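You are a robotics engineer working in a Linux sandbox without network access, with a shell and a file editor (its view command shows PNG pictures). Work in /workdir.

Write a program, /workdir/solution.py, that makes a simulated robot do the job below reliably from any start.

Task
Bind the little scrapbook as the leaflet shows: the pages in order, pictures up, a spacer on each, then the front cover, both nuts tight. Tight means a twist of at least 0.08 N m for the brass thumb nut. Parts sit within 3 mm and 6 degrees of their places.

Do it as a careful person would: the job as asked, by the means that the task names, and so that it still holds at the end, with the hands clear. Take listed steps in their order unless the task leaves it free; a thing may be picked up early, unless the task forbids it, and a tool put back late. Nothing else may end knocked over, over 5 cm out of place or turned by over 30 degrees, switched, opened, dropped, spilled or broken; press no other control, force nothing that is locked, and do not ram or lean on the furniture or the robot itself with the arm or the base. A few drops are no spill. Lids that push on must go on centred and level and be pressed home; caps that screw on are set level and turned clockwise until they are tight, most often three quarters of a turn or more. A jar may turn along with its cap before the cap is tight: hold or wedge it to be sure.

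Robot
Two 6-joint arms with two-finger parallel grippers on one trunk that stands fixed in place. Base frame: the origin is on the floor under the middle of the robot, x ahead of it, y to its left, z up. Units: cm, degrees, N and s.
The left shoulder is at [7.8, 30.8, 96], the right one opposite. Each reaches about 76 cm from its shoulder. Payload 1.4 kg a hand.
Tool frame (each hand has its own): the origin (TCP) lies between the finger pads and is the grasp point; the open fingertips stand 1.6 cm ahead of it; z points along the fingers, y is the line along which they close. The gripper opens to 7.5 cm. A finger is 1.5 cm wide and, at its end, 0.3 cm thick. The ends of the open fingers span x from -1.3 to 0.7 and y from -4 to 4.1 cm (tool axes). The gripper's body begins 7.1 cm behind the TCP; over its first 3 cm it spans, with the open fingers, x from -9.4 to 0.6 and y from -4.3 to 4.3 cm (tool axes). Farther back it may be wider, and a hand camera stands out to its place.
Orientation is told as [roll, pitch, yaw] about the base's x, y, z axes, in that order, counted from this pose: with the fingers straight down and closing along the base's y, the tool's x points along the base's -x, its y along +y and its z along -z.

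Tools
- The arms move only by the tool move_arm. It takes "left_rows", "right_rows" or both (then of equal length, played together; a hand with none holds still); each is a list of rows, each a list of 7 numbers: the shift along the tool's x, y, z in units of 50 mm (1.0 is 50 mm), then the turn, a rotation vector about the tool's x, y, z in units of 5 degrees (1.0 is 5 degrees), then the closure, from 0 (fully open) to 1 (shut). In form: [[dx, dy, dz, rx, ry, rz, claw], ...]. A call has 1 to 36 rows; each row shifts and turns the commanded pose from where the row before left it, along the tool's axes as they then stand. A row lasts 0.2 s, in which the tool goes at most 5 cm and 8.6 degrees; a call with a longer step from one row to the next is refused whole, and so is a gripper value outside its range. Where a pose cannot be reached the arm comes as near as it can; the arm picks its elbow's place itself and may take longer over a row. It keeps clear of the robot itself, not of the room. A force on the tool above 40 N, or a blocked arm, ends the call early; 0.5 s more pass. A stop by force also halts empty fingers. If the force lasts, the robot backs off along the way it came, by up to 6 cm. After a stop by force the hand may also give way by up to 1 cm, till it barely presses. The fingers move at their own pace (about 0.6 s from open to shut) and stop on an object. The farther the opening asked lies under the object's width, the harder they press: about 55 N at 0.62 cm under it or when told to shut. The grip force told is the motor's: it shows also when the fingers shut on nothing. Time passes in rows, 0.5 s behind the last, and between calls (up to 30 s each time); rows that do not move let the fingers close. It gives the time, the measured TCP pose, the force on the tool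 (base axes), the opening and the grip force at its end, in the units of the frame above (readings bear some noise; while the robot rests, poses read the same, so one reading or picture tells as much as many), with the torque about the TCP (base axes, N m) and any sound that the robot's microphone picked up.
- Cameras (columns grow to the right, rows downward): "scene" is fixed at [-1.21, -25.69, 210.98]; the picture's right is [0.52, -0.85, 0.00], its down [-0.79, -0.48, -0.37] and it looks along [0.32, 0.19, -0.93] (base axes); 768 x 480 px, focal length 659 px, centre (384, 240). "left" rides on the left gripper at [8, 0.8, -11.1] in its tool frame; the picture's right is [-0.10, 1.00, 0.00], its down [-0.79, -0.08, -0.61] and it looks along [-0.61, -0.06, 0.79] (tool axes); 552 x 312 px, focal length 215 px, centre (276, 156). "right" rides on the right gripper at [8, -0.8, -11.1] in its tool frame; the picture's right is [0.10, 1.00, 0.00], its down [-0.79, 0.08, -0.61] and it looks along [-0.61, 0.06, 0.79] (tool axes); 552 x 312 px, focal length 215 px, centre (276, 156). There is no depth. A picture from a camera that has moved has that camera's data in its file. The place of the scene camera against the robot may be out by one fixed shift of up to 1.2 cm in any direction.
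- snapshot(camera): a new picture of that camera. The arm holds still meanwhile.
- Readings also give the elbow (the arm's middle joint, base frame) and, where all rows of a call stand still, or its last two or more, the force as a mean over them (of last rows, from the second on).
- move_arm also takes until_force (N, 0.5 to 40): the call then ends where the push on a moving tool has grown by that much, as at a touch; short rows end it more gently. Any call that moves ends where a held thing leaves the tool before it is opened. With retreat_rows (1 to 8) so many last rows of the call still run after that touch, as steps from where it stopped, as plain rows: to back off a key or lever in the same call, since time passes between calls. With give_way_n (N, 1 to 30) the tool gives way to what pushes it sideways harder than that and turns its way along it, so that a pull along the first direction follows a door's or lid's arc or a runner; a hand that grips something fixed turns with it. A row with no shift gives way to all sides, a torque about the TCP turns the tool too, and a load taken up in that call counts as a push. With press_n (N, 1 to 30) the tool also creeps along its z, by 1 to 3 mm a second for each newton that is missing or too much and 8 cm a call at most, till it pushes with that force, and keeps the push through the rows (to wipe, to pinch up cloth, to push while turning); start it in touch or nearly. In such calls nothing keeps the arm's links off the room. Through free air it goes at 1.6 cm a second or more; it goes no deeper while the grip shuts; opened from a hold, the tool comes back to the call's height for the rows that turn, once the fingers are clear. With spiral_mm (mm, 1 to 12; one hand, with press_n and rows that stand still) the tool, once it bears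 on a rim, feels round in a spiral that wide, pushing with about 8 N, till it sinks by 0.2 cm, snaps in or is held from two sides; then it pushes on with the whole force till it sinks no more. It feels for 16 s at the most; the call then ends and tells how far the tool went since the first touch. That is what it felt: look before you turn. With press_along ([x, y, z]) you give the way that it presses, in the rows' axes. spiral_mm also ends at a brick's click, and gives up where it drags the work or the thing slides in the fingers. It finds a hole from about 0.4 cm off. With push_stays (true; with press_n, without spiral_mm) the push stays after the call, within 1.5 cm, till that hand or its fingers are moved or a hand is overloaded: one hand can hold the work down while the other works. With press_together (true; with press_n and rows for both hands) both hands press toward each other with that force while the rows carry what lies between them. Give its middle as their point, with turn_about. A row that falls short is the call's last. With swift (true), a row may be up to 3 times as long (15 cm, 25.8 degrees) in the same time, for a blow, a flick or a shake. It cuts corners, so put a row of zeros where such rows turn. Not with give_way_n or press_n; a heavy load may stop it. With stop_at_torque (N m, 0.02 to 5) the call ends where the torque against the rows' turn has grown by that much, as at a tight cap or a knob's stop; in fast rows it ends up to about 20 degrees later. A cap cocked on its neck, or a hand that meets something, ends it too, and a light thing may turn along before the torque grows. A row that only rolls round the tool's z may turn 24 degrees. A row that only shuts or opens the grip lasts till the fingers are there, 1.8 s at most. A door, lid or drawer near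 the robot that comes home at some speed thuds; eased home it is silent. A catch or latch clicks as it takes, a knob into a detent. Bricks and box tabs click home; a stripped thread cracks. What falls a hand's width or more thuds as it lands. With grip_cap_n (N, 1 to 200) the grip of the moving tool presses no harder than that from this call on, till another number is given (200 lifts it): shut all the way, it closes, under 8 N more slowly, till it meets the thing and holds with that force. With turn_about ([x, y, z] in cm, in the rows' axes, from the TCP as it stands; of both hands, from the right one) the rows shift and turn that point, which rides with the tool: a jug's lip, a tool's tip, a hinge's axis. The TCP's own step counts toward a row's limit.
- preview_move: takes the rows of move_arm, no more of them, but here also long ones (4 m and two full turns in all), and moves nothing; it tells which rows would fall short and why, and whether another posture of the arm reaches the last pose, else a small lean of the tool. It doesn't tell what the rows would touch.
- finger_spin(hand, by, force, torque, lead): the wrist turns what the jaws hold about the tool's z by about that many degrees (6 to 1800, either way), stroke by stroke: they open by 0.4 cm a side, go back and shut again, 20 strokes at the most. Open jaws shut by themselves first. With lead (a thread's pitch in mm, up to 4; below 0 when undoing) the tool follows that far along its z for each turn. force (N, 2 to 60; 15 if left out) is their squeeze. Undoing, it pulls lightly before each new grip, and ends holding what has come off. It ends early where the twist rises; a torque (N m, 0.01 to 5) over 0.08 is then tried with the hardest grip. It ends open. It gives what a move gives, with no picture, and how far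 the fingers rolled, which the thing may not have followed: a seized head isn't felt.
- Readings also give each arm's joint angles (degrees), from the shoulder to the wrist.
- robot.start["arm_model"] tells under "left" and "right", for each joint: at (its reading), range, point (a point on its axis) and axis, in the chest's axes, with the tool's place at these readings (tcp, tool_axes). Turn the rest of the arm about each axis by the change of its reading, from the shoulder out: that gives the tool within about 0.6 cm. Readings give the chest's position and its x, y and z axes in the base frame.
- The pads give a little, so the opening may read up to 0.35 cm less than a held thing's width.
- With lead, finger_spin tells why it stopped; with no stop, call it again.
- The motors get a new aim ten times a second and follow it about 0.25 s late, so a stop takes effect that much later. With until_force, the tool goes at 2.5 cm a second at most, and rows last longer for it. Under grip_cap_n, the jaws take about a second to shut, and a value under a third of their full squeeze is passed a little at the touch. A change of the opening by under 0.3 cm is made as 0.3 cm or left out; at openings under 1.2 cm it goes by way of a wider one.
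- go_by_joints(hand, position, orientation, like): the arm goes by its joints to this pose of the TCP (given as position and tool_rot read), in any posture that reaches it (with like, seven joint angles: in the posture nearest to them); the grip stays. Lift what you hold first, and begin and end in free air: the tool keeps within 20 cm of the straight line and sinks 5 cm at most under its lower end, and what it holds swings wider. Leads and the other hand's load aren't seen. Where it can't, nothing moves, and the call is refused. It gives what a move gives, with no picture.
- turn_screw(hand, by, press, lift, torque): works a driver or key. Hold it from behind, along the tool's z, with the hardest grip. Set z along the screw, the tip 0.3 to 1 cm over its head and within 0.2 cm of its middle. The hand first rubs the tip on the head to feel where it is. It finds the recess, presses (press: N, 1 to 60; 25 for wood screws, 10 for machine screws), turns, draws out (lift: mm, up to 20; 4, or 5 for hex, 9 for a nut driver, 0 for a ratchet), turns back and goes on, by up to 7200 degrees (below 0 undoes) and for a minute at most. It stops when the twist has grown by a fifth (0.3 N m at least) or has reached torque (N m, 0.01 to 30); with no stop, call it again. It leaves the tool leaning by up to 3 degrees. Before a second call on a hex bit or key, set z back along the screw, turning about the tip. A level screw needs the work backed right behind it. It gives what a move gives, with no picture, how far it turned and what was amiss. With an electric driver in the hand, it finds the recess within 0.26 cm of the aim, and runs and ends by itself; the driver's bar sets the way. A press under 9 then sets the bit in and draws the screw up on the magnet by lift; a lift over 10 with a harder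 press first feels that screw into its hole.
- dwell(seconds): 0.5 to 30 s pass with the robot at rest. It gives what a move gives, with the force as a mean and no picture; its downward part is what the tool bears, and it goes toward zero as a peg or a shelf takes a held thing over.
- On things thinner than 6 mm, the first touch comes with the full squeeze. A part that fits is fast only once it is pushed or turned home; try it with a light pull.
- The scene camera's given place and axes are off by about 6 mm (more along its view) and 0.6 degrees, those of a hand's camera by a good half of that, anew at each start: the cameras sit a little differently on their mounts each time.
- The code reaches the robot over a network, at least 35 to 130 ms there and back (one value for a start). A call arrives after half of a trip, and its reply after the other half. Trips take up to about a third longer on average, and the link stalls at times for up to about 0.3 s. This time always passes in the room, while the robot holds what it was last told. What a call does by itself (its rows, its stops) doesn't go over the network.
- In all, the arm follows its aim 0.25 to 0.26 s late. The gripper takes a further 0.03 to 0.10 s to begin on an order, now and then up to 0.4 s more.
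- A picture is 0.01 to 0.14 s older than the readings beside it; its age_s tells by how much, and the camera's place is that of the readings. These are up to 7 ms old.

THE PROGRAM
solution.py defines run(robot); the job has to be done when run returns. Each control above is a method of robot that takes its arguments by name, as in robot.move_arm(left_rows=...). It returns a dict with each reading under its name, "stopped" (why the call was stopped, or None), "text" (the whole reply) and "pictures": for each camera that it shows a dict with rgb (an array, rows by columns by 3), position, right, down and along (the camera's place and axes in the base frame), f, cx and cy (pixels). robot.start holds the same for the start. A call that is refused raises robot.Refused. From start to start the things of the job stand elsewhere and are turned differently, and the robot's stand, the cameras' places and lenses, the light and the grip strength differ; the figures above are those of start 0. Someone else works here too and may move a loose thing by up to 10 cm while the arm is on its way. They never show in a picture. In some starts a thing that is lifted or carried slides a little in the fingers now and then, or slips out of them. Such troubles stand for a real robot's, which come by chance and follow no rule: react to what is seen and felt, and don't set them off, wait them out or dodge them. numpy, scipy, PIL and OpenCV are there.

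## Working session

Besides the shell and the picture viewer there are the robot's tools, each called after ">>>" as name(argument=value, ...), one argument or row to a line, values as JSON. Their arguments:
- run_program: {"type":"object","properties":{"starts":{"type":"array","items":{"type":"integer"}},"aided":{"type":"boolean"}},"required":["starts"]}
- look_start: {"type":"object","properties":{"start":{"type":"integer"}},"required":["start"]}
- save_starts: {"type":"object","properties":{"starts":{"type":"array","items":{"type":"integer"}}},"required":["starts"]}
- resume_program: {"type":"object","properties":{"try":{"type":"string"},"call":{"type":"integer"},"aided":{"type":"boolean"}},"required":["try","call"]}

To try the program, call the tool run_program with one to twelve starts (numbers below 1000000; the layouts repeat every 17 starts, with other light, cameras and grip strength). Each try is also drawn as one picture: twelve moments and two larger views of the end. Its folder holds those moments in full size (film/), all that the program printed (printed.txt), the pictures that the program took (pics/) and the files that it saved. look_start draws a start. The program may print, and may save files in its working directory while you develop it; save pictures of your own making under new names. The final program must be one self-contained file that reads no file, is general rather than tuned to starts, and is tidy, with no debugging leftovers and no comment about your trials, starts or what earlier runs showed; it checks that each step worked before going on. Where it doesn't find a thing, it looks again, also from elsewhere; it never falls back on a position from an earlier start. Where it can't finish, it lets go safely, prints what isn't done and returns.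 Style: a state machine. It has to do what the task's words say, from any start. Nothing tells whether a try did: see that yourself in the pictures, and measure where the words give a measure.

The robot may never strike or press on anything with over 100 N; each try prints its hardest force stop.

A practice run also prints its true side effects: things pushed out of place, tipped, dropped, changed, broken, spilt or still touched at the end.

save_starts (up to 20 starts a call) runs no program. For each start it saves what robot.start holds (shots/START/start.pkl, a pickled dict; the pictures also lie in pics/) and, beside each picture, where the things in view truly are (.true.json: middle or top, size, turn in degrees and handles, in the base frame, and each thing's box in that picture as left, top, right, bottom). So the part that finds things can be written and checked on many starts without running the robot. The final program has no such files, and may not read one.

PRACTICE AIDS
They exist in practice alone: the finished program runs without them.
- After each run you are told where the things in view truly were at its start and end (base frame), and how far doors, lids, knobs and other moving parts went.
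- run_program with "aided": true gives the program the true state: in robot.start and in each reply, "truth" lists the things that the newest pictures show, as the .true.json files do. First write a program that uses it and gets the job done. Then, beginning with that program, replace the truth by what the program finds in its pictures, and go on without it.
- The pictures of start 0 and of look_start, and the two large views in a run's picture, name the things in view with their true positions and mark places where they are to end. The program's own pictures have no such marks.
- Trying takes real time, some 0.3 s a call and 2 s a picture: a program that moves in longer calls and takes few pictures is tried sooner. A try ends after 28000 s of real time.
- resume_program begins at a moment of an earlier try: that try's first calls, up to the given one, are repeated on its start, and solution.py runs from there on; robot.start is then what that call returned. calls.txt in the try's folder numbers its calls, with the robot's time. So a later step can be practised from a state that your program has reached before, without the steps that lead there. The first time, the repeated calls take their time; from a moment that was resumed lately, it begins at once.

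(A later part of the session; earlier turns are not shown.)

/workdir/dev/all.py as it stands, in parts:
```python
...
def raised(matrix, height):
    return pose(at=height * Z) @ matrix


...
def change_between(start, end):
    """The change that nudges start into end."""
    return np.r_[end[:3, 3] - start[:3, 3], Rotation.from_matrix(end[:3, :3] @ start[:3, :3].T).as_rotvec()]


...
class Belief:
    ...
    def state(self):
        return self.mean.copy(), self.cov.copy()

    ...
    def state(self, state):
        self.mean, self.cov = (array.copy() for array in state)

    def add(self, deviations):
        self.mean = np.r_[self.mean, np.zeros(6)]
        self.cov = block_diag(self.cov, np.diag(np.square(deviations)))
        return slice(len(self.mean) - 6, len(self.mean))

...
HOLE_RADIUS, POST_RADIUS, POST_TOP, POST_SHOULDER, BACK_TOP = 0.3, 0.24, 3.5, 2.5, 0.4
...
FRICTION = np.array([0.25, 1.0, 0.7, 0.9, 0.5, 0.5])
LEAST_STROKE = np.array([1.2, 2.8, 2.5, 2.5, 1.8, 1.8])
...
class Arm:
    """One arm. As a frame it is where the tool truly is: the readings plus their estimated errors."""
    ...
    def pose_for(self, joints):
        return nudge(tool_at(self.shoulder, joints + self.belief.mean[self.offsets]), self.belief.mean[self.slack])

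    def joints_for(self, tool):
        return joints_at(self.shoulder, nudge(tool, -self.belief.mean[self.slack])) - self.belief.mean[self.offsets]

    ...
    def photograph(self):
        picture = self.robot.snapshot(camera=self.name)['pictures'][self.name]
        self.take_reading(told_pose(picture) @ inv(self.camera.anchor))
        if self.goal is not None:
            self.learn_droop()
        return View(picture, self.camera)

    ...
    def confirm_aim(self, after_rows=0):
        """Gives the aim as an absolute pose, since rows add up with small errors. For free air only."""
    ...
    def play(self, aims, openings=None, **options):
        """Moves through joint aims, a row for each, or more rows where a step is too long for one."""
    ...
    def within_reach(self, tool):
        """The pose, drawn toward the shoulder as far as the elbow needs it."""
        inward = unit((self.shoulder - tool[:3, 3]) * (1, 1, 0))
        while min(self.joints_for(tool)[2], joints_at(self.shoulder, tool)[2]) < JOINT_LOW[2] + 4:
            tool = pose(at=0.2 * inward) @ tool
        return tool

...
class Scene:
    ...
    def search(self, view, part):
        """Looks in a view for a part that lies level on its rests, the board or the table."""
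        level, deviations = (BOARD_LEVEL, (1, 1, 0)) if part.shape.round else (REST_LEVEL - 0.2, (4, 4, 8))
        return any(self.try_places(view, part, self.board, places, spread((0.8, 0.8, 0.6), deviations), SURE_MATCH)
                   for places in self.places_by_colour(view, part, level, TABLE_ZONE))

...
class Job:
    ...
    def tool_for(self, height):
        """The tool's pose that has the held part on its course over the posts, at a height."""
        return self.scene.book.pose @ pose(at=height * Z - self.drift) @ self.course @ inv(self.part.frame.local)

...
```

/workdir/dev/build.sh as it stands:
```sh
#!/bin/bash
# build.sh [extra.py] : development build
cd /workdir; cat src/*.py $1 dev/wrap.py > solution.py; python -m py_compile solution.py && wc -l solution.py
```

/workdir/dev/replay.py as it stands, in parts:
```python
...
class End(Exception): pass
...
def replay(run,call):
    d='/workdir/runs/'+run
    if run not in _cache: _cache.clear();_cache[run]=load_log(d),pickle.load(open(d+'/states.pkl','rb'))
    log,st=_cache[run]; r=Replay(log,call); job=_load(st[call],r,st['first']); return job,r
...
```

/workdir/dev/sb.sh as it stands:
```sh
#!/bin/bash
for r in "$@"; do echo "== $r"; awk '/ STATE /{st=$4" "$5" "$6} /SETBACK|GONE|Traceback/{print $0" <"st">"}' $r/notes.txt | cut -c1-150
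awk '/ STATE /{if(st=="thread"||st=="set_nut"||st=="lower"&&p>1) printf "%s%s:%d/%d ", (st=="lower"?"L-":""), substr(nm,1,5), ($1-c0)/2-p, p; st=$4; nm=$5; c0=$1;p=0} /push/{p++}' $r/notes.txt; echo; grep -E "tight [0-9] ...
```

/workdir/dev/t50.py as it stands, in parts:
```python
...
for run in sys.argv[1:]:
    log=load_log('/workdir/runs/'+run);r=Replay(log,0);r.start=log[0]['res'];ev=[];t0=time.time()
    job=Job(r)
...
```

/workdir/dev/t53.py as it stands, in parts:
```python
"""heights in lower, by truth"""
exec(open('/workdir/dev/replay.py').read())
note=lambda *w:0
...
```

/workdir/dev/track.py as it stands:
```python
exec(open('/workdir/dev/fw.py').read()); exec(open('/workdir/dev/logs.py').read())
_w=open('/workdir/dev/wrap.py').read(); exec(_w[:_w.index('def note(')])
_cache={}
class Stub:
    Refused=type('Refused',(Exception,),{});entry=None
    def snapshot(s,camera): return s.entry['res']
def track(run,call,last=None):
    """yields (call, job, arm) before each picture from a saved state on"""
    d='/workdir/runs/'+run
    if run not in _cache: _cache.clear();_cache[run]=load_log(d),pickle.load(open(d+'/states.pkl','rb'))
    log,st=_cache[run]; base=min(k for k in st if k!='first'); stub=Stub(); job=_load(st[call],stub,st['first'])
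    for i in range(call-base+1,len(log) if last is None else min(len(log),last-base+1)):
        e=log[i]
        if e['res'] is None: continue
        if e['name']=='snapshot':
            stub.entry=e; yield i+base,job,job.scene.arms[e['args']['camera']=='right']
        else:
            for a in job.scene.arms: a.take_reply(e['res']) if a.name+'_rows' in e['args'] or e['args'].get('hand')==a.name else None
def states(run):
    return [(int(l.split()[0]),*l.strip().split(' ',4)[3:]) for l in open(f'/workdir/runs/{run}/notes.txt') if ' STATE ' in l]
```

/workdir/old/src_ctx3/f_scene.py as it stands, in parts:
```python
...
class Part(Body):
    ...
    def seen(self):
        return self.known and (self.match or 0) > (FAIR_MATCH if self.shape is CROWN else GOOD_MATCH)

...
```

```bash
cd /workdir; dev/sb.sh runs/032* | cut -c1-150; grep -v "STATE" runs/032_start200031/notes.txt | awk '$1<135' | cut -c1-130 | head -90
```

```text
== runs/032_start200031
178 246s SETBACK the left hand has lost its hold <carry yellow page>
252 347s SETBACK the spacer is not seen in the hand <thread spacer >
282 383s SETBACK the spacer is not seen in the hand <thread spacer >
313 422s SETBACK the spacer does not lie on the stack <check_seat spacer >
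327 446s SETBACK the spacer does not lie as it seemed to <pick spacer >
337 460s SETBACK no hand can reach for the spacer <choose spacer >
349 484s GONE spacer 0.14 [-0.78 -1.66 1.24 68.75 -0.77 -1.02] <inspect spacer >
409 620s SETBACK a picture shows nothing that is known <thread spacer >
412 625s SETBACK there is no place for the spacer <set_down spacer >
416 629s SETBACK there is no place for the spacer <set_down spacer >
420 636s SETBACK there is no place for the spacer <set_down spacer >
423 642s SETBACK there is no place for the spacer <set_down spacer >
427 646s SETBACK there is no place for the spacer <set_down spacer >
431 652s SETBACK there is no place for the spacer <set_down spacer >
434 658s SETBACK there is no place for the spacer <set_down spacer >
438 662s SETBACK there is no place for the spacer <set_down spacer >
441 668s SETBACK there is no place for the spacer <set_down spacer >
blue:9/2 space:1/0 space:18/21 yello:8/3 space:1/0 space:1/0 space:5/4 space:1/0 space:6/1 space:20/0 space:1/0 

== runs/032_start200036
119 182s SETBACK the yellow page does not lie on the stack <check_seat yellow page>
138 218s SETBACK the fingers did not close on the yellow page <pick yellow page>
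309 465s SETBACK the spacer does not lie on the stack <check_seat spacer >
413 617s SETBACK the nut does not come over its post <set_nut nut >
468 698s SETBACK the nut does not come over its post <set_nut nut >
blue:7/2 space:4/1 yello:3/1 space:3/2 green:4/1 space:4/1 pink:3/2 space:2/1 front:3/1 nut:24/0 nut:24/0 nut:4/1 nut:4/1 
tight 13;tight 13;tight 1;pinch 5.74;
== runs/032_start200037
254 399s SETBACK the green page does not go on the posts <thread green page>
333 510s SETBACK the green page does not go on the posts <thread green page>
424 627s SETBACK the green page does not go on the posts <thread green page>
584 872s SETBACK the front cover does not lie as it seemed to <pick front cover>
blue:3/2 space:5/2 yello:5/3 space:10/3 green:24/11 green:24/12 green:24/18 green:3/1 space:3/1 pink:9/4 space:3/1 front:7/1 nut:3/1 nut:3/1 
tight 21;tight 16;tight 1;pinch 5.71;
== runs/032_start200042
blue:3/1 space:2/1 yello:4/2 space:2/1 green:4/2 space:2/1 pink:6/3 space:2/1 front:2/1 nut:2/1 nut:1/1 
tight 17;tight 13;tight 1;pinch 5.78;
== runs/032_start200046
111 162s SETBACK the yellow page does not lie on the stack <check_seat yellow page>
130 192s SETBACK the fingers did not close on the yellow page <pick yellow page>
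477 781s SETBACK the nut does not lie as it seemed to <pick nut >
516 849s SETBACK the nut does not lie as it seemed to <pick nut >
blue:2/1 space:5/1 yello:5/2 space:6/3 green:5/2 space:9/3 pink:3/1 space:1/2 front:6/1 nut:6/1 nut:4/1 
tight 13;tight 13;tight 1;pinch 5.74;
== runs/032_start200047
91 163s SETBACK the spacer is not seen in the hand <thread spacer >
191 296s SETBACK the yellow page does not lie on the stack <check_seat yellow page>
317 476s SETBACK the spacer does not lie on the stack <check_seat spacer >
337 501s SETBACK the spacer does not lie on the stack <check_seat spacer >
354 524s SETBACK the fingers did not close on the spacer <pick spacer >
495 730s SETBACK the nut has not caught its thread <start_thread nut >
blue:8/3 space:4/0 space:1/0 space:2/0 space:2/0 space:2/0 space:5/0 space:1/0 space:1/0 space:2/2 yello:4/3 space:5/3 green:4/1 space:3/1 pink:4/2 sp
tight 18;tight 16;tight 1;pinch 5.78;
6 10s FOUND blue page 1.00 [-7.48 15.02 0.08 0.12 -0.46 -0.08] 0.48 2
6 10s FOUND yellow page 1.00 [1.71 29.44 0.16 -0.54 -0.08 -0.42] 0.55 2
6 10s FOUND green page 1.00 [1.76 14.99 0.03 0.06 0.26 -0.30] 0.27 2
6 10s FOUND spacer 1.00 [-8.01 -23.97 -0.21 -3.46 0.24 0.02] 3.47 1
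6 10s FOUND spacer 0.97 [-8.01 -29.50 -0.20 -3.94 -0.21 0.73] 3.94 1
6 10s FOUND spacer 1.00 [-8.00 -18.34 -0.11 -2.39 0.51 -0.77] 2.44 1
6 10s FOUND spacer 1.00 [-8.04 -34.94 -0.16 -2.69 0.42 -0.24] 2.72 1
6 10s scan False ['pink page', 'front cover', 'nut', 'nut']
8 19s fingers left 0.76 0.97 [-0.18 0.09 0.00 -0.00 -0.00 0.00]
8 19s FOUND pink page 1.00 [-7.44 29.51 -0.03 -0.14 0.32 -0.05] 0.35 2
8 19s FOUND front cover 0.92 [1.60 -16.40 0.06 -0.27 -1.02 0.17] 1.07 2
8 19s scan True ['nut', 'nut']
11 28s fingers right 0.97 0.80 [-0.12 -0.40 0.39 0.00 0.00 0.01]
11 28s FOUND nut 1.00 [-0.02 -38.84 -1.15 0.09 0.05 -0.01] 0.08 1
11 28s FOUND nut 1.00 [0.28 -34.50 -1.12 0.08 0.15 -0.01] 0.15 1
11 28s scan True []
13 31s scan True []
14 34s grip left carry [-0.00 0.33 1.56 118.68 118.68 -16.74] 5.60 7.50
17 39s merit 1.00 1.10
19 42s hover [0.32 0.15 0.29] 0.95
21 45s hover [-0.05 0.09 -0.01] 0.97
23 47s down [0.00 -0.05 0.05] 0.99
25 49s shut 5.59 9.40 [-7.66 14.97 0.02 0.03 -0.27 1.20] 0.93
25 49s holes [-7.63 14.97 0.02] 0.02 0.93 1.40
27 51s lifted 5.59 [-0.01 0.15 -0.45 -0.21 0.40 -1.22] 0.95
27 51s course 0.71 [0.00 0.00 0.00 -1.00 0.00 0.00] None
30 55s course 0.73 [0.00 0.00 0.00 -1.00 0.00 0.00] None
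32 58s holes [-0.18 -0.27 3.55] 0.01 0.99 2.50
34 61s holes [0.04 0.18 3.59] 0.01 1.00 -0.10
36 64s holes [0.01 -0.14 4.18] 0.01 0.99 1.10
38 67s holes [-0.02 0.13 3.71] 0.00 0.98 0.20
40 70s holes [0.17 -0.05 4.11] 0.02 0.98 0.10
42 73s holes [-0.01 0.05 3.85] 0.01 0.98 0.20
42 73s push 1.24 [0.00 0.00 0.00]
44 75s holes [0.11 0.02 3.37] 0.00 0.98 -0.60
46 78s holes [0.12 0.09 3.88] 0.01 0.99 -0.50
48 81s holes [-0.11 0.06 3.83] 0.01 0.99 0.40
50 84s holes [-0.02 -0.03 3.89] 0.00 0.99 -0.50
50 84s push 1.29 [0.00 0.00 0.00]
52 86s holes [0.00 0.03 2.76] 0.01 0.95 0.40
52 86s holes [0.00 0.03 2.76] 0.01 0.95 0.40
52 86s push 1.76 [-0.00 -0.03 -0.00]
57 90s holes [0.03 0.01 0.41] 0.00 0.99 -1.70
57 90s released [0.03 0.01 0.41 -0.31 -0.03 0.01] 0.99
58 96s grip right carry [0.00 -0.40 1.54 -116.24 116.24 20.80] 5.60 7.50
61 101s merit 1.00 1.10
63 104s hover [0.05 -0.05 0.31] 0.97
65 107s hover [-0.13 0.01 0.10] 0.97
67 109s down [0.01 -0.04 0.01] 0.96
69 111s shut 5.58 8.90 [-8.15 -18.17 0.01 -0.47 0.02 0.21] 0.87
69 111s holes [-8.22 -18.17 -0.01] 0.00 0.87 1.70
71 113s lifted 5.58 [-0.02 0.03 -0.19 1.27 0.48 0.27] 0.85
71 113s course 0.06 [0.00 0.00 0.00 -1.00 0.00 0.00] None
74 117s FOLLOWED spacer 0.60 0.82 [-0.00 -0.00 0.16 -0.00 -0.13 0.00]
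74 117s course 1.67 [0.00 0.00 0.09 -1.00 -3.00 0.03] None
76 121s FOLLOWED spacer 0.56 0.89 [-0.21 0.00 0.18 0.00 0.13 0.00]
76 121s holes [-0.01 0.15 3.91] 0.18 0.89 0.50
76 121s course 0.06 [0.00 0.00 0.00 -1.00 0.00 0.00] None
79 124s course 0.06 [0.00 0.00 0.00 -1.00 0.00 0.00] None
81 127s holes [0.13 -0.24 3.62] 0.01 0.75 -0.40
83 130s holes [0.02 0.06 3.80] 0.01 0.68 0.50
83 130s push 1.20 [0.00 0.00 0.00]
85 132s holes [0.04 0.12 3.23] 0.02 0.83 5.00
85 132s push 0.60 [0.00 0.00 0.00]
87 133s holes [0.04 0.11 3.25] 0.03 0.79 6.10
89 137s holes [-0.09 0.09 3.67] 0.00 0.76 0.60
91 140s holes [0.02 0.10 3.92] 0.01 0.73 0.60
93 143s holes [0.05 -0.07 3.77] 0.01 0.74 0.50
93 143s push 1.16 [0.00 0.00 0.00]
95 144s holes [0.09 -0.03 3.25] 0.00 0.96 4.40
95 144s push 0.60 [0.00 0.00 0.00]
97 146s holes [0.09 -0.03 3.25] 0.00 0.89 6.20
99 149s holes [-0.01 0.18 3.81] 0.01 0.75 0.00
101 152s holes [0.05 0.03 3.86] 0.01 0.68 0.40
101 152s push 1.25 [0.00 0.00 0.00]
103 154s holes [-0.00 -0.02 3.26] 0.01 0.88 4.90
103 154s push 0.60 [0.00 0.00 0.00]
105 156s holes [-0.00 -0.02 3.25] 0.00 0.84 6.50
107 159s holes [-0.13 0.05 3.81] 0.01 0.71 -0.10
109 162s holes [0.07 -0.03 3.98] 0.01 0.71 1.10
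109 162s push 1.37 [0.00 0.00 0.00]
111 164s holes [-0.01 -0.07 3.26] 0.00 0.84 4.60
111 164s push 0.60 [0.00 0.00 0.00]
113 166s holes [-0.01 -0.06 3.25] 0.00 0.82 7.10
115 169s holes [0.12 0.00 4.01] 0.00 0.68 0.10
115 169s push 1.40 [0.00 0.00 0.00]
117 170s holes [0.11 0.11 3.27] 0.01 0.81 5.90
117 170s push 0.60 [0.00 0.00 0.00]
119 172s holes [0.13 0.17 3.20] 0.02 0.74 7.60
121 175s holes [-0.06 0.06 3.76] 0.00 0.65 0.80
```

```bash
cd /workdir; python3 - <<'EOF'
import pickle
L=pickle.load(open('runs/032_start200031/log.pkl','rb'));last=None
for c in list(range(66,118,1))+list(range(160,330)):
    if L[c]['name']!='snapshot': continue
    t=L[c]['res']['truth'];s=' | '.join(f"{x['name'].split()[0 if 'back' not in x['name'] else 1][:4]} {x['centre'][0]} {x['centre'][1]} {x['centre'][2]} t{x['tilt']}" for x in t if any(k in x['name'] for k in ('blue','yellow','grey','back')) and -17<x['centre'][1]<5)
    if s!=last and (c<118 or c%3==0 or 170<c<182): print(c,s);last=s
EOF
python3 dev/ov.py 032_start200031 "[69,71,74,76,83,85,93,95,103]" 4 3 "(215,100,355,180)" | cut -c1-10 >/dev/null
```

```text
67 blue 49.5 -4.9 76.1 t0 | back 49.5 -5.0 77.1 t0
74 blue 49.5 -4.9 76.1 t0 | grey 49.5 -0.4 81.3 t1 | back 49.5 -5.0 77.1 t0
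76 blue 49.5 -4.9 76.1 t0 | grey 49.4 -0.4 79.7 t8 | back 49.5 -5.0 77.1 t0
79 blue 49.5 -4.9 76.1 t0 | grey 49.1 -0.7 80.6 t1 | back 49.5 -5.0 77.1 t0
81 blue 49.5 -4.9 76.1 t0 | grey 49.6 -0.8 79.4 t0 | back 49.5 -5.0 77.1 t0
83 blue 49.5 -4.9 76.1 t0 | grey 49.5 -0.5 79.6 t1 | back 49.5 -5.0 77.1 t0
85 blue 49.5 -4.9 76.1 t0 | grey 49.5 -0.5 79.1 t1 | back 49.5 -5.0 77.1 t0
87 blue 49.5 -4.9 76.1 t0 | grey 49.5 -0.5 79.0 t1 | back 49.5 -5.0 77.1 t0
89 blue 49.5 -4.9 76.1 t0 | grey 49.3 -0.5 79.5 t1 | back 49.5 -5.0 77.1 t0
91 blue 49.5 -4.9 76.1 t0 | grey 49.5 -0.5 79.7 t0 | back 49.5 -5.0 77.1 t0
93 blue 49.5 -4.9 76.1 t0 | grey 49.5 -0.6 79.6 t0 | back 49.5 -5.0 77.1 t0
95 blue 49.5 -4.9 76.1 t0 | grey 49.5 -0.6 79.0 t0 | back 49.5 -5.0 77.1 t0
99 blue 49.5 -4.9 76.1 t0 | grey 49.4 -0.4 79.6 t1 | back 49.5 -5.0 77.1 t0
101 blue 49.5 -4.9 76.1 t0 | grey 49.5 -0.6 79.6 t0 | back 49.5 -5.0 77.1 t0
103 blue 49.5 -4.9 76.1 t0 | grey 49.5 -0.6 79.0 t0 | back 49.5 -5.0 77.1 t0
105 blue 49.5 -4.9 76.0 t0 | grey 49.5 -0.6 79.0 t0 | back 49.5 -5.0 77.1 t0
107 blue 49.5 -4.9 76.1 t0 | grey 49.3 -0.5 79.6 t0 | back 49.5 -5.0 77.1 t0
109 blue 49.5 -4.9 76.1 t0 | grey 49.5 -0.6 79.8 t1 | back 49.5 -5.0 77.1 t0
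111 blue 49.5 -4.9 76.1 t0 | grey 49.4 -0.6 79.0 t0 | back 49.5 -5.0 77.1 t0
113 blue 49.5 -4.9 76.0 t0 | grey 49.5 -0.6 79.0 t0 | back 49.5 -5.0 77.1 t0
115 blue 49.5 -4.9 76.1 t0 | grey 49.6 -0.5 79.8 t1 | back 49.5 -5.0 77.1 t0
117 blue 49.5 -4.9 76.0 t0 | grey 49.6 -0.4 79.0 t1 | back 49.5 -5.0 77.1 t0
162 blue 49.6 -5.0 76.1 t0 | grey 49.4 -0.4 76.1 t0 | back 49.5 -5.1 77.1 t0
210 blue 49.6 -5.0 76.1 t0 | grey 49.4 -0.4 76.1 t0 | yell 49.4 -5.1 79.2 t1 | back 49.5 -5.1 77.1 t0
216 blue 49.6 -5.0 76.1 t0 | grey 49.4 -0.4 76.1 t0 | yell 49.7 -5.0 79.2 t2 | back 49.5 -5.1 77.1 t0
222 blue 49.5 -5.0 76.1 t0 | grey 49.4 -0.4 76.1 t0 | yell 49.3 -5.0 79.7 t1 | back 49.5 -5.1 77.1 t0
228 blue 49.6 -5.0 76.1 t0 | grey 49.4 -0.3 76.1 t0 | yell 49.5 -4.9 78.5 t2 | back 49.5 -5.0 77.1 t0
237 blue 49.6 -5.0 76.1 t0 | grey 49.4 -0.3 76.1 t0 | yell 49.7 -5.0 76.6 t0 | back 49.5 -5.0 77.1 t0
252 blue 49.6 -5.0 76.1 t0 | grey 49.4 -0.3 76.1 t0 | yell 49.7 -5.0 76.6 t0 | grey 49.7 -0.6 79.4 t1 | back 49.5 -5.0 77.1 t0
261 blue 49.6 -5.0 76.1 t0 | grey 49.4 -0.3 76.1 t0 | yell 49.7 -5.0 76.6 t0 | grey 49.4 -0.4 79.9 t9 | back 49.5 -5.0 77.1 t0
264 blue 49.6 -5.0 76.1 t0 | grey 49.4 -0.3 76.1 t0 | yell 49.7 -5.0 76.6 t0 | grey 49.0 -0.9 80.6 t2 | back 49.5 -5.0 77.1 t0
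270 blue 49.6 -5.0 76.1 t0 | grey 49.4 -0.3 76.1 t0 | yell 49.7 -5.0 76.6 t0 | grey 49.5 -0.7 79.9 t1 | back 49.5 -5.0 77.1 t0
276 blue 49.6 -4.9 76.1 t0 | grey 49.4 -0.3 76.1 t0 | yell 49.7 -4.9 76.6 t0 | grey 49.4 -0.6 79.6 t1 | back 49.5 -5.0 77.1 t0
282 blue 49.6 -4.9 76.1 t0 | grey 49.5 -0.3 76.1 t0 | yell 49.7 -4.9 76.6 t0 | grey 49.4 -0.6 79.3 t0 | back 49.5 -5.0 77.1 t0
291 blue 49.6 -4.9 76.1 t0 | grey 49.5 -0.3 76.1 t0 | yell 49.7 -4.9 76.6 t0 | grey 49.7 -0.6 80.1 t9 | back 49.5 -5.0 77.1 t0
294 blue 49.6 -4.9 76.1 t0 | grey 49.5 -0.3 76.1 t0 | yell 49.7 -4.9 76.6 t0 | grey 49.1 -0.6 81.2 t1 | back 49.5 -5.0 77.1 t0
300 blue 49.6 -4.9 76.1 t0 | grey 49.5 -0.3 76.1 t0 | yell 49.7 -4.9 76.6 t0 | grey 49.5 -0.7 80.0 t1 | back 49.5 -5.0 77.1 t0
306 blue 49.6 -4.9 76.1 t0 | grey 49.5 -0.3 76.1 t0 | yell 49.7 -4.9 76.6 t0 | grey 49.5 -0.7 79.7 t1 | back 49.5 -5.0 77.1 t0
324 blue 49.6 -4.9 76.1 t0 | grey 49.5 -0.3 76.1 t0 | yell 49.7 -4.9 76.6 t0 | grey 49.5 -1.7 77.0 t180 | back 49.5 -5.0 77.1 t0
```

View /workdir/v/a.png

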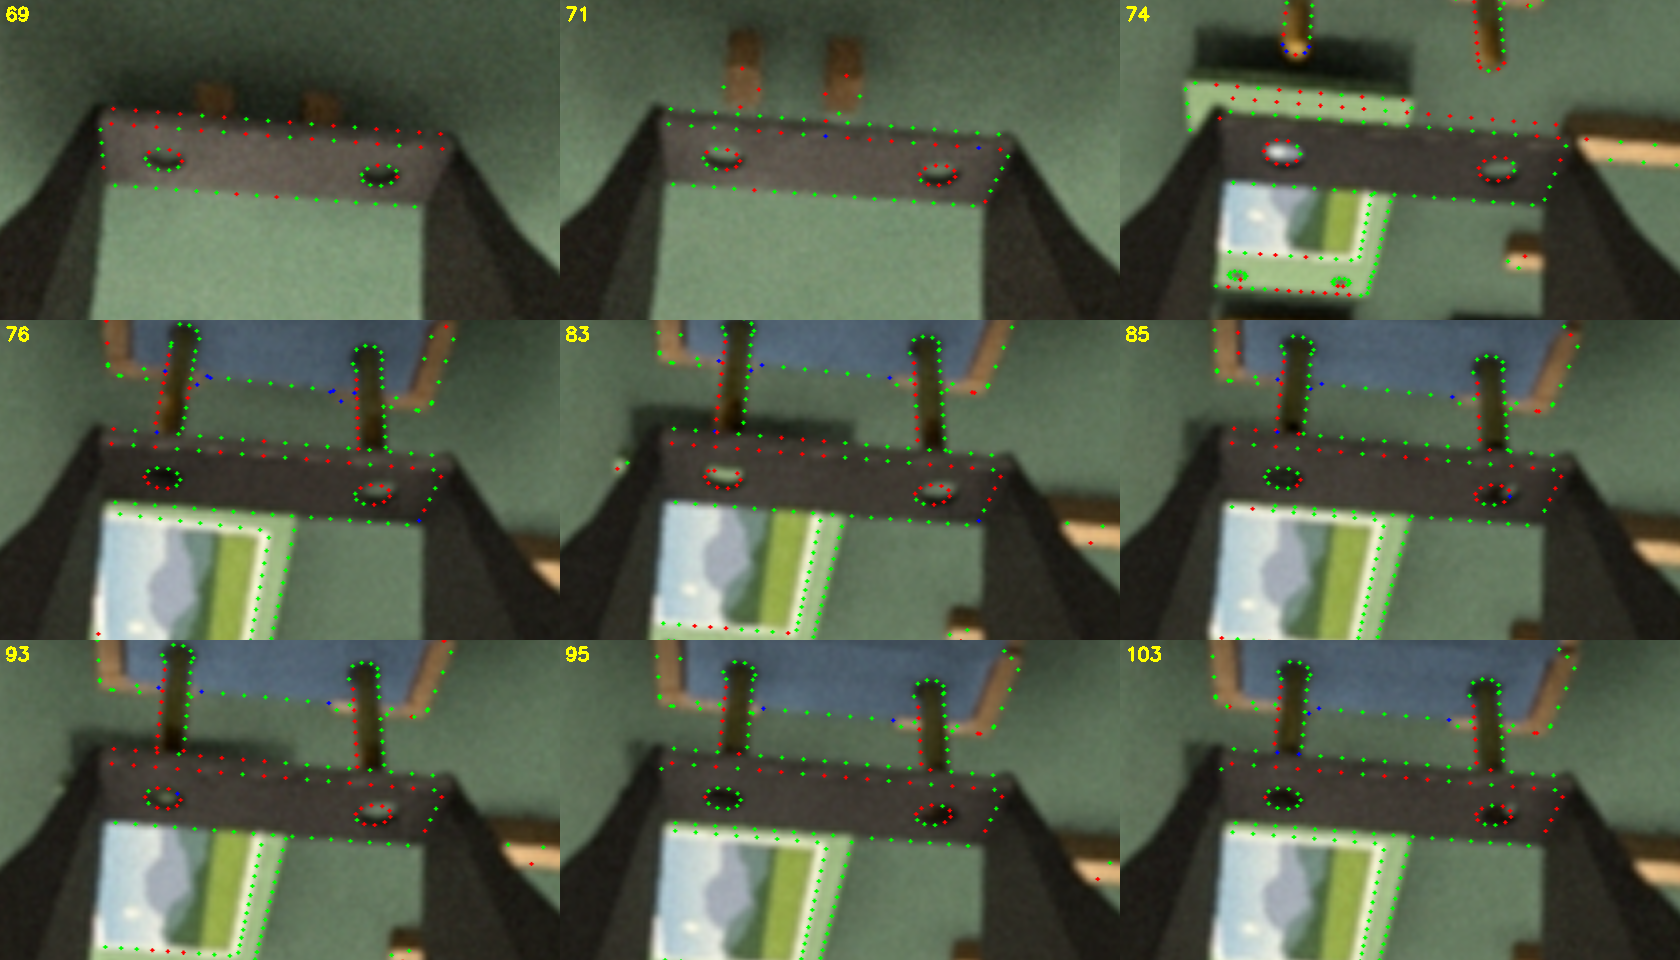

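```bash
cd /workdir; cat > dev/tn.py <<'EOF'
"""tn.py RUN a b name: compact notes with the truth of the nearest thing of that name, against the back's holes"""
import sys,re,pickle,numpy as np
d='/workdir/runs/'+sys.argv[1];L=pickle.load(open(d+'/log.pkl','rb'));a,b=int(sys.argv[2]),int(sys.argv[3]);nm=sys.argv[4];skip=sys.argv[5] if len(sys.argv)>5 else 'STATE|course|scan|push|merit'
back=None;seen=set()
for l in open(d+'/notes.txt'):
    if not l.split() or not l.split()[0].isdigit(): continue
    c=int(l.split()[0]);t=(L[c]['res'] or {}).get('truth') or []
    back=next((x for x in t if 'back' in x['name']),back)
    if a<=c<=b and not re.search(skip,l) and l not in seen:
        seen.add(l);o=np.array([back['centre'][0],back['centre'][1]+4.72,75.4]);m=[x for x in t if nm in x['name']];s=''
        if m:
            x=max(m,key=lambda x:x['centre'][2]);r=np.radians(x['yaw']+90);arm={'spacer':0,'nut':0,'front':4.75}.get(nm,4.7)
            s=f"{(np.array(x['centre'])-o+arm*np.array([-np.sin(r),np.cos(r),0])).round(1)} y{x['yaw']:.0f} t{x['tilt']} bk t{back['tilt']}"
        print(re.sub(r' \d+s ',' ',l.strip(),1)[:90].replace('0.','.'),'|',s)
EOF
python3 dev/tn.py 032_start200037 176 232 green; echo; python3 dev/tn.py 032_start200036 360 392 nut
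```

```text
177 down [-.02 -.12 .25] .90 | [ 1.6 15.   0.3] y-90 t0 bk t0
179 shut 5.57 11.00 [1.75 14.94 .05 -.37 -.25 -.38] .92 | [ 1.7 15.   0.3] y-91 t0 bk t0
179 holes [2.03 14.95 .03] .02 .92 1.50 | [ 1.7 15.   0.3] y-91 t0 bk t0
181 lifted 5.57 [.01 .26 -.55 .42 .21 1.00] .90 | [ 1.  15.2  0.4] y-91 t2 bk t0
186 holes [-.14 -.09 4.14] .20 .87 .50 | [-0.3 -0.2  4.7] y-89 t5 bk t0
188 holes [-.10 .02 3.72] .18 .88 .00 | [-0.2 -0.1  4.2] y-89 t5 bk t0
190 holes [-.19 .08 3.79] .16 .90 .70 | [-0.3 -0.   4.3] y-89 t4 bk t0
192 holes [.13 -.14 4.01] .20 .91 .10 | [ 0.1 -0.2  4.6] y-89 t5 bk t0
194 holes [.06 .15 3.95] .18 .87 .20 | [ 0.  -0.   4.5] y-89 t5 bk t0
196 holes [.02 -.05 3.93] .20 .84 .90 | [-0.1 -0.2  4.5] y-89 t5 bk t0
198 holes [-.02 .01 3.59] .18 .91 4.40 | [-0.1 -0.   4.2] y-89 t5 bk t0
200 holes [.09 -.04 3.78] .17 .89 .50 | [ 0.  -0.1  4.3] y-89 t5 bk t0
202 holes [.14 -.09 3.62] .16 .88 3.10 | [ 0.  -0.1  4.2] y-89 t5 bk t0
204 holes [-.37 -.22 3.60] .14 .90 .10 | [-0.4 -0.3  4.2] y-90 t5 bk t0
206 holes [.04 .03 3.84] .20 .89 .80 | [-0.1 -0.1  4.4] y-89 t5 bk t0
208 holes [.16 .09 3.62] .19 .90 2.90 | [ 0.1 -0.   4.1] y-89 t5 bk t0
210 holes [.17 .03 3.96] .20 .85 1.10 | [ 0.  -0.1  4.4] y-89 t5 bk t0
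212 holes [.10 -.11 4.32] .21 .90 .30 | [-0.1 -0.2  4.9] y-89 t5 bk t0
214 holes [-.08 -.03 4.02] .18 .83 1.00 | [-0.3 -0.2  4.6] y-89 t5 bk t0
216 holes [-.14 -.08 3.63] .18 .91 3.20 | [-0.2 -0.2  4.2] y-89 t5 bk t0
218 holes [-.26 .02 3.62] .16 .88 .00 | [-0.4 -0.1  4.1] y-89 t5 bk t0
220 holes [.12 .14 4.11] .20 .87 .70 | [ 0.  -0.   4.7] y-89 t5 bk t0
222 holes [-.17 -.08 3.72] .20 .88 .40 | [-0.3 -0.2  4.3] y-89 t5 bk t0
224 holes [-.06 .07 4.12] .20 .88 .50 | [-0.2 -0.1  4.6] y-89 t5 bk t0
226 holes [-.12 .08 3.59] .19 .88 5.40 | [-0.2 -0.   4.1] y-89 t5 bk t0
228 holes [.04 .06 4.09] .18 .89 -.30 | [ 0.  -0.1  4.6] y-89 t5 bk t0
230 holes [.03 .11 3.60] .18 .91 3.40 | [ 0.1 -0.   4.1] y-89 t5 bk t0
232 holes [-.11 .00 3.71] .17 .91 -.30 | [-0.2 -0.2  4.2] y-89 t5 bk t0

360 FOLLOWED nut .67 .84 [.03 -.03 -.00 .00 .00 -.00] | [ -0.2 -30.7  -0.5] y92 t0 bk t0
360 shut 1.49 38.80 [-.11 -3.66 -1.03 -.02 .04 -.00] .84 | [ -0.2 -30.7  -0.5] y92 t0 bk t0
362 lifted 1.49 [.06 .04 -.24 .10 -.22 .27] .77 | [ -1.  -30.5   0.2] y92 t2 bk t0
367 holes [.13 -.09 3.77] .00 .91 .40 | [ 1.9 -0.1  4.3] y176 t0 bk t0
369 holes [-.22 -.14 3.83] .00 .91 .00 | [ 1.6 -0.2  4.4] y176 t0 bk t0
371 holes [-.02 -.11 4.24] .00 .86 .50 | [ 1.8 -0.1  4.8] y176 t0 bk t0
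373 holes [.08 .01 4.36] .00 .91 1.40 | [ 1.9 -0.   4.9] y176 t0 bk t0
375 holes [-.10 -.18 3.69] .00 .86 -.90 | [ 1.7 -0.2  4.2] y176 t0 bk t0
377 holes [-.21 -.01 3.89] .00 .82 .50 | [ 1.6 -0.   4.4] y176 t0 bk t0
379 holes [-.25 -.18 3.94] .00 .86 .00 | [ 1.6 -0.2  4.5] y176 t0 bk t0
381 holes [.05 -.00 4.57] .00 .86 .20 | [ 1.9 -0.   5.1] y176 t0 bk t0
383 holes [-.21 -.29 3.90] .00 .86 -.20 | [ 1.6 -0.3  4.4] y176 t0 bk t0
385 holes [-.11 -.03 4.15] .00 .86 -.40 | [ 1.7 -0.1  4.7] y176 t0 bk t0
387 holes [-.27 -.12 3.76] .00 .86 .20 | [ 1.5 -0.1  4.3] y176 t1 bk t0
389 holes [-.37 -.01 3.65] .00 .86 .40 | [ 1.4 -0.   4.2] y176 t1 bk t0
391 holes [-.38 -.14 3.83] .00 .86 -.20 | [ 1.4 -0.2  4.4] y176 t1 bk t0/workdir/dev/tn.py:14: DeprecationWarning: 'count' is passed as positional argument
  print(re.sub(r' \d+s ',' ',l.strip(),1)[:90].replace('0.','.'),'|',s)
/workdir/dev/tn.py:14: DeprecationWarning: 'count' is passed as positional argument
  print(re.sub(r' \d+s ',' ',l.strip(),1)[:90].replace('0.','.'),'|',s)
```

```bash
cd /workdir; sed -i 's/l.strip(),1)/l.strip(),count=1)/' dev/tn.py; cat > dev/t54.py <<'EOF'
"""joint goals against results in a state: t54.py RUN call n"""
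exec(open('/workdir/dev/replay.py').read())
note=lambda *w:0
run,k,n=sys.argv[1],int(sys.argv[2]),int(sys.argv[3]);job,r=replay(run,k);old=Arm.learn_droop;cnt=[0]
def ld(s):
    way=np.round((s.aim-s.goal-s.droop)/FRICTION)
    if cnt[0]==0: print('joints',s.joints)
    print(r.i,'miss',s.joints-s.goal,'droop',s.droop,''.join('+' if w>0 else '-' for w in way));old(s);cnt[0]+=1
    if cnt[0]>=n: raise End()
Arm.learn_droop=ld
try: job.state()
except (End,Setback): pass
EOF
grep STATE runs/032_start200036/notes.txt | awk '$1>355 && $1<480' | tr '\n' ';'; echo; python3 dev/t54.py 032_start200036 365 16;  grep STATE runs/032_start200037/notes.txt | awk '$1>175 && $1<440' | tr '\n' ';'; echo; python3 dev/t54.py 032_start200037 184 14
```

```text
362 535s STATE carry nut;365 540s STATE set_nut nut;413 617s STATE recover nut;417 620s STATE carry nut;420 622s STATE set_nut nut;468 698s STATE recover nut;472 701s STATE carry nut;475 703s STATE set_nut nut;
joints [30.32 62.95 46.2  67.4  10.97 83.  ]
367 miss [-0.01  0.36  0.3  -0.54 -0.18 -0.1 ] droop [ 0.07  0.1  -0.71  0.32 -0.02 -0.08] +++-++
369 miss [-0.03 -0.19  0.93 -0.27  0.01  0.05] droop [ 0.07 -0.15 -0.92  0.7   0.11 -0.01] +++-++
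371 miss [-0.   -0.68  0.95 -0.58 -0.25  0.01] droop [ 0.08 -0.08 -1.24  0.79  0.1  -0.03] +++-++
373 miss [-0.08 -0.2  -0.17  0.12  0.09  0.03] droop [ 0.08  0.12 -1.53  0.97  0.18 -0.03] +++-++
375 miss [-0.07  0.02  0.89 -0.48 -0.12 -0.03] droop [ 0.11  0.18 -1.48  0.93  0.15 -0.04] +++-++
377 miss [ 0.01 -0.41  1.3  -0.69  0.19  0.38] droop [ 0.13  0.17 -1.74  1.08  0.18 -0.03] +++-++
379 miss [ 0.02 -0.4   1.08 -0.38 -0.05  0.02] droop [ 0.13  0.29 -2.    1.28  0.13 -0.14] +++-++
381 miss [ 0.   -0.09 -0.74  0.71 -0.04 -0.05] droop [ 0.12  0.42 -2.    1.4   0.14 -0.15] +++-++
383 miss [-0.18 -0.55  1.46 -0.46 -0.03  0.14] droop [ 0.12  0.44 -1.78  1.18  0.16 -0.13] +++-++
385 miss [ 0.05 -0.41  0.73 -0.3  -0.09 -0.21] droop [ 0.17  0.61 -2.    1.32  0.16 -0.17] +++-++
387 miss [ 0.01 -0.2   1.13 -0.39  0.08  0.22] droop [ 0.16  0.73 -2.    1.41  0.19 -0.11] +++-++
389 miss [ 0.19  0.05  0.93 -0.26  0.06  0.  ] droop [ 0.15  0.79 -2.    1.53  0.17 -0.17] +++-++
391 miss [ 0.06  0.06  0.51  0.19  0.01 -0.07] droop [ 0.1   0.78 -2.    1.61  0.15 -0.17] +++-++
393 miss [-0.1  -0.41  2.   -1.03 -0.05 -0.01] droop [ 0.08  0.76 -2.    1.55  0.15 -0.15] +++-++
395 miss [-0.07 -0.33  1.33  0.14  0.09  0.2 ] droop [ 0.11  0.88 -2.    1.86  0.17 -0.15] +++-++
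397 miss [-0.12 -0.14  1.35 -0.03 -0.    0.06] droop [ 0.13  0.98 -2.    1.82  0.14 -0.21] +++-++
181 293s STATE carry green page;184 300s STATE thread green page;254 399s STATE recover green page;258 402s STATE carry green page;261 405s STATE thread green page;333 510s STATE recover green page;337 513s STATE carry green page;340 516s STATE thread green page;424 627s STATE recover green page;427 630s STATE set_down green page;436 649s STATE find green page;438 653s STATE inspect green page;
joints [-29.62  65.47  49.99  35.3  -34.43 -52.9 ]
186 miss [ 0.02 -0.36  0.31 -0.02  0.19 -0.04] droop [ 0.03 -0.33 -0.12  0.16 -0.05  0.04] +++-++
188 miss [-0.04  0.06  0.27 -0.15  0.05 -0.05] droop [ 0.02 -0.07 -0.33  0.18 -0.19  0.07] +++-++
190 miss [ 0.01 -0.03  0.29  0.23 -0.16 -0.07] droop [ 0.03 -0.09 -0.42  0.23 -0.21  0.09] +++-++
192 miss [-0.06  0.08 -0.15 -0.39  0.08  0.31] droop [ 0.03 -0.09 -0.51  0.16 -0.16  0.11] +++-++
194 miss [ 0.1   0.02 -0.08  0.14  0.11  0.2 ] droop [ 0.05 -0.11 -0.47  0.28 -0.19  0.02] +++-++
196 miss [-0.02 -0.15  0.42 -0.58 -0.03  0.03] droop [ 0.02 -0.11 -0.44  0.24 -0.22 -0.04] +++-++
200 miss [ 0.09  0.7  -1.12  0.53 -0.26 -0.16] droop [ 0.02 -0.07 -0.57  0.41 -0.21 -0.05] +++-++
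204 miss [-0.14  0.57 -0.36  0.36 -0.73 -0.04] droop [-0.   -0.28 -0.23  0.25 -0.14 -0.01] +++-++
206 miss [-0.04  0.14 -0.05 -0.03  0.16 -0.12] droop [ 0.04 -0.45 -0.12  0.14  0.08  0.01] +++-++
210 miss [ 0.05 -0.03 -0.1  -0.15  0.3   0.26] droop [ 0.05 -0.49 -0.11  0.15  0.04  0.04] +++-++
212 miss [-0.03 -0.08 -0.55  0.34  0.01 -0.08] droop [ 0.04 -0.49 -0.08  0.2  -0.05 -0.04] +++-++
214 miss [-0.04 -0.22  0.28 -0.12 -0.15  0.11] droop [ 0.04 -0.46  0.09  0.1  -0.06 -0.01] +++-++
218 miss [-0.12 -0.2   0.95 -0.47  0.04  0.25] droop [ 0.06 -0.39  0.01  0.13 -0.01 -0.04] +++-++
220 miss [ 0.11 -0.34  0.21 -0.09  0.15  0.1 ] droop [ 0.09 -0.33 -0.28  0.28 -0.03 -0.12] +++-++
```

```bash
cd /workdir; python3 dev/t54.py 032_start200036 420 12; python3 dev/t54.py 032_start200036 475 5; python3 - <<'EOF'
import pickle,numpy as np
L=pickle.load(open('/workdir/runs/032_start200036/log.pkl','rb'))
for c in (366,368,413,414,415,416,417,418,419,421): 
    e=L[c];print(c,e['name'],(e['res'] or {}).get('right_position'),(e['res'] or {}).get('time_s'),e['args'].get('position'),e.get('refused'))
print(np.array(L[368]['args']['right_rows']));print(L[368]['res']['text'][:300])
EOF
```

```text
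joints [29.95 63.7  45.33 68.85 11.85 83.31]
422 miss [-0.02  0.56  0.47  0.27  0.17  0.11] droop [ 0.09  1.04 -2.    1.74  0.32 -0.04] +++-++
424 miss [-0.02 -0.01  1.53 -0.59 -0.07  0.1 ] droop [ 0.1   0.65 -2.    1.55  0.21 -0.12] +++-++
426 miss [ 0.18  0.63 -0.63  0.78 -0.06 -0.32] droop [ 0.11  0.65 -2.    1.76  0.23 -0.15] +++-++
428 miss [ 0.01 -0.15  1.71 -0.48 -0.11 -0.07] droop [ 0.05  0.46 -1.81  1.52  0.25 -0.06] +++-++
430 miss [-0.09  0.1  -0.45  0.7   0.18 -0.03] droop [ 0.05  0.51 -2.    1.67  0.28 -0.04] +++-++
432 miss [-0.   -0.26  0.48  0.11  0.07 -0.01] droop [ 0.08  0.48 -1.86  1.46  0.23 -0.03] +++-++
434 miss [-0.03 -0.09  0.65 -0.11  0.01  0.37] droop [ 0.08  0.56 -2.    1.42  0.21 -0.03] +++-++
436 miss [-0.01 -0.14  0.65 -0.16 -0.19 -0.02] droop [ 0.09  0.59 -2.    1.46  0.2  -0.14] +++-++
438 miss [-0.08 -0.32  0.64 -0.16  0.14  0.07] droop [ 0.09  0.63 -2.    1.51  0.26 -0.13] +++-++
440 miss [ 0.04  0.36  0.63 -0.11 -0.09 -0.18] droop [ 0.12  0.72 -2.    1.55  0.22 -0.15] +++-++
442 miss [ 0.1   0.3   0.88 -0.42  0.09  0.09] droop [ 0.1   0.62 -2.    1.59  0.25 -0.1 ] +++-++
444 miss [ 0.04 -0.39  0.93 -0.09 -0.19 -0.02] droop [ 0.07  0.52 -2.    1.71  0.22 -0.13] +++-++
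joints [29.53 63.68 43.58 70.08 12.7  83.48]
477 miss [-0.04  0.1  -0.28  0.82  0.19  0.02] droop [-0.07  0.6  -2.    1.89  0.37 -0.07] +++-++
479 miss [-0.12  0.09  0.27  0.14 -0.   -0.04] droop [-0.04  0.54 -1.8   1.32  0.23 -0.09] +++-++
481 miss [-0.01  0.48 -0.22  0.34  0.05 -0.02] droop [ 0.    0.51 -1.89  1.27  0.24 -0.07] +++-++
483 miss [-0.    0.53 -0.74  0.53  0.06 -0.04] droop [ 0.01  0.36 -1.83  1.17  0.22 -0.07] +++-++
366 move_arm [51.11, -4.79, 81.12] 543.8 None None
368 move_arm [50.77, -4.87, 81.22] 547.0 None None
413 snapshot None None None None
414 move_arm [50.46, -5.05, 80.81] 617.7 None None
415 move_arm [49.89, -5.43, 82.02] 618.9 None None
416 go_by_joints [50.52, -5.14, 83.49] 619.7 [50.24656403886265, -4.970490869673265, 83.50631464777773] None
417 snapshot None None None None
418 move_arm [50.82, -4.99, 83.69] 621.2 None None
419 go_by_joints [50.92, -4.98, 83.62] 622.0 [50.87655095976001, -4.880560461191944, 82.94935274476286] None
421 move_arm [50.81, -5.04, 80.84] 625.0 None None
[[ 0.041 -0.056 -0.458  0.268  0.116  0.236  1.   ]
 [ 0.075 -0.062 -0.421  0.269  0.155  0.256  1.   ]
 [-0.    -0.    -0.     0.    -0.    -0.     1.   ]
 [-0.037  0.032  0.196 -0.126 -0.073 -0.121  1.   ]
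 [-0.031  0.029  0.171 -0.11  -0.063 -0.103  1.   ]
 [-0.026  0.026  0.144 -0.092 -0.053 -0.088  1.   ]
 [-0.02   0.022  0.119 -0.075 -0.044 -0.071  1.   ]
 [-0.015  0.017  0.091 -0.059 -0.035 -0.055  1.   ]
 [-0.011  0.012  0.066 -0.041 -0.024 -0.039  1.   ]
 [-0.006  0.008  0.039 -0.025 -0.015 -0.024  1.   ]
 [-0.003  0.003  0.014 -0.009 -0.005 -0.008  1.   ]]
time_s: 547.0
left_position: [30.16, 37.76, 94.5]
left_tool_rot: [0.4, -9.7, -1.3]
left_contact_force: [0.3, 0.3, 0.8]
left_wrist_torque: [-0.01, -0.02, -0.02]
left_width: 7.46
left_finger_force: 0.0
left_joint angles: [-16.5, -3.0, 0.0, 114.7, 59.0, 87.4, -17.6]
left_elbow: [6.6, 30.18, 122.4]
righ
```

```bash
cd /workdir; cat > dev/x.py <<'EOF'
RESUME = ('032_start200036', 365)
def experiment(job):
    arm = job.arm; d0 = arm.droop.copy(); rng = np.random.default_rng(1); tool = job.tool_for(POST_TOP + 0.9)
    def approach(scale, rows, clip):
        goal = arm.joints_for(tool)
        stroke = goal - arm.joints_for(arm.within_reach(raised(tool, 2.0)))
        way = np.where(stroke < -0.05, -1, 1)
        stroke = way * np.maximum(np.abs(stroke), LEAST_STROKE) * scale
        aim = goal + arm.droop + way * FRICTION
        arm.play([aim - share * stroke for share in (0.5, 1, *np.linspace(1, 0, rows) ** 2)])
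        arm.photograph(); arm.practice += 1
        arm.droop = np.clip(arm.droop + max(0.3, 0.7 / arm.practice) * (goal - arm.joints), -clip, clip)
        miss = change_between(arm.pose_for(goal), arm.pose)[:3]
        note('try', miss, (arm.joints - goal)[1:4], arm.droop[1:4]); return miss
    for name, scale, rows in (('same', lambda: 1, 9), ('dither', lambda: rng.uniform(1, 1.6), 9), ('long', lambda: 2, 9), ('long slow', lambda: 2, 15), ('long quick', lambda: 2, 6), ('same', lambda: 1, 9)):
        arm.droop, arm.practice = d0.copy(), 0
        arm.play([arm.joints_for(raised(tool, 1.5)) + d0]); arm.confirm_aim(); note('VARIANT', name)
        m = np.array([approach(scale(), rows, 5) for _ in range(18)])[2:]
        print(name, m.mean(0).round(2), m.std(0).round(2), 'hits', (np.hypot(m[:, 0], m[:, 1]) < .1).sum(), arm.droop.round(1))
EOF
dev/build.sh dev/x.py
```

```text
2105 solution.py
```

>>> resume_program(
  try="032_start200036",
  call=365,
  aided=true,
)

```text
start 200036: the program ran to its end; ended at 887 s after 228 calls; force stops 0; side effects: mini nut0 is still touched; picture: runs/033_start200036/film.png
truly, at the start (base frame, cm): blue scrapbook page middle [42.0, 5.0, 75.7], turned -90.0 degrees; grey spacer strip middle [41.5, -23.5, 75.5], turned -90.0 degrees; yellow scrapbook page middle [51.2, 19.5, 75.7], turned -90.0 degrees; grey spacer strip middle [41.5, -29.0, 75.5], turned -90.0 degrees; green scrapbook page middle [51.2, 5.0, 75.7], turned -90.0 degrees; grey spacer strip middle [41.5, -34.5, 75.5], turned -90.0 degrees; pink scrapbook page middle [42.0, 19.5, 75.7], turned -90.0 degrees; grey spacer strip middle [41.5, -40.0, 75.5], turned -90.0 degrees; scrapbook front middle [51.2, -26.6, 75.6], turned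 -90.0 degrees; brass thumb nut middle [49.3, -35.9, 74.9], turned 92.0 degrees; brass thumb nut middle [49.5, -45.9, 74.9], turned -95.0 degrees; green craft board middle [47.0, -10.0, 74.6], turned -90.0 degrees; scrapbook back middle [49.5, -10.1, 77.1], turned -90.0 degrees
truly, at the end (base frame, cm): blue scrapbook page middle [49.5, -10.0, 76.0], turned -89.0 degrees; grey spacer strip middle [49.4, -5.2, 76.1], turned -89.0 degrees; yellow scrapbook page middle [49.5, -10.0, 76.5], turned -88.0 degrees; grey spacer strip middle [49.4, -5.3, 76.6], turned -88.0 degrees; green scrapbook page middle [49.4, -10.0, 77.1], turned -90.0 degrees; grey spacer strip middle [49.5, -5.2, 77.1], turned 90.0 degrees; pink scrapbook page middle [49.4, -10.0, 77.6], turned -90.0 degrees; grey spacer strip middle [49.4, -5.3, 77.7], turned 89.0 degrees; scrapbook front middle [49.5, -10.1, 78.0], turned -90.0 degrees; brass thumb nut middle [51.3, -5.5, 80.4], turned 176.0 degrees; brass thumb nut middle [49.5, -45.9, 74.9], turned -95.0 degrees; scrapbook back middle [49.5, -10.0, 77.1], turned -90.0 degrees; green craft board middle [47.0, -10.0, 74.6], turned -90.0 degrees; scrapbook leaflet middle [75.8, -20.1, 86.8], turned -92.0 degrees; orange t-shirt middle [61.1, 48.7, 77.3], its own corners (two of the hem, then the upper outer ends) [[53.8, 48.7, 73.6], [61.0, 50.1, 73.6], [66.4, 39.4, 73.6], [56.2, 57.1, 73.6]], the middle of its top edge [69.0, 47.7, 74.2], 19% lying open
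same [-0.02 -0.01 -0.02] [0.08 0.1  0.2 ] hits 8 [ 0.1  0.9 -3.4  2.1  0.1 -0.1]
dither [ 0.04  0.01 -0.  ] [0.12 0.07 0.22] hits 5 [ 0.2 -0.3 -0.8  0.5 -0.  -0.2]
long [-0.02  0.02 -0.02] [0.1  0.06 0.19] hits 7 [-0.2  0.3 -1.9  1.3  0.5  0.4]
long slow [-0.05  0.01 -0.02] [0.09 0.06 0.23] hits 9 [-0.1  0.6 -2.3  1.2  0.2  0. ]
long quick [-0.03  0.02 -0.01] [0.12 0.09 0.17] hits 6 [ 0.   0.8 -2.8  1.9  0.4 -0.1]
same [-0.04 -0.02 -0.06] [0.1  0.07 0.23] hits 9 [ 0.1  0.8 -3.3  2.1  0.  -0.1]
real 521 sim 886.9 calls 229 todo 4 setbacks 0
```

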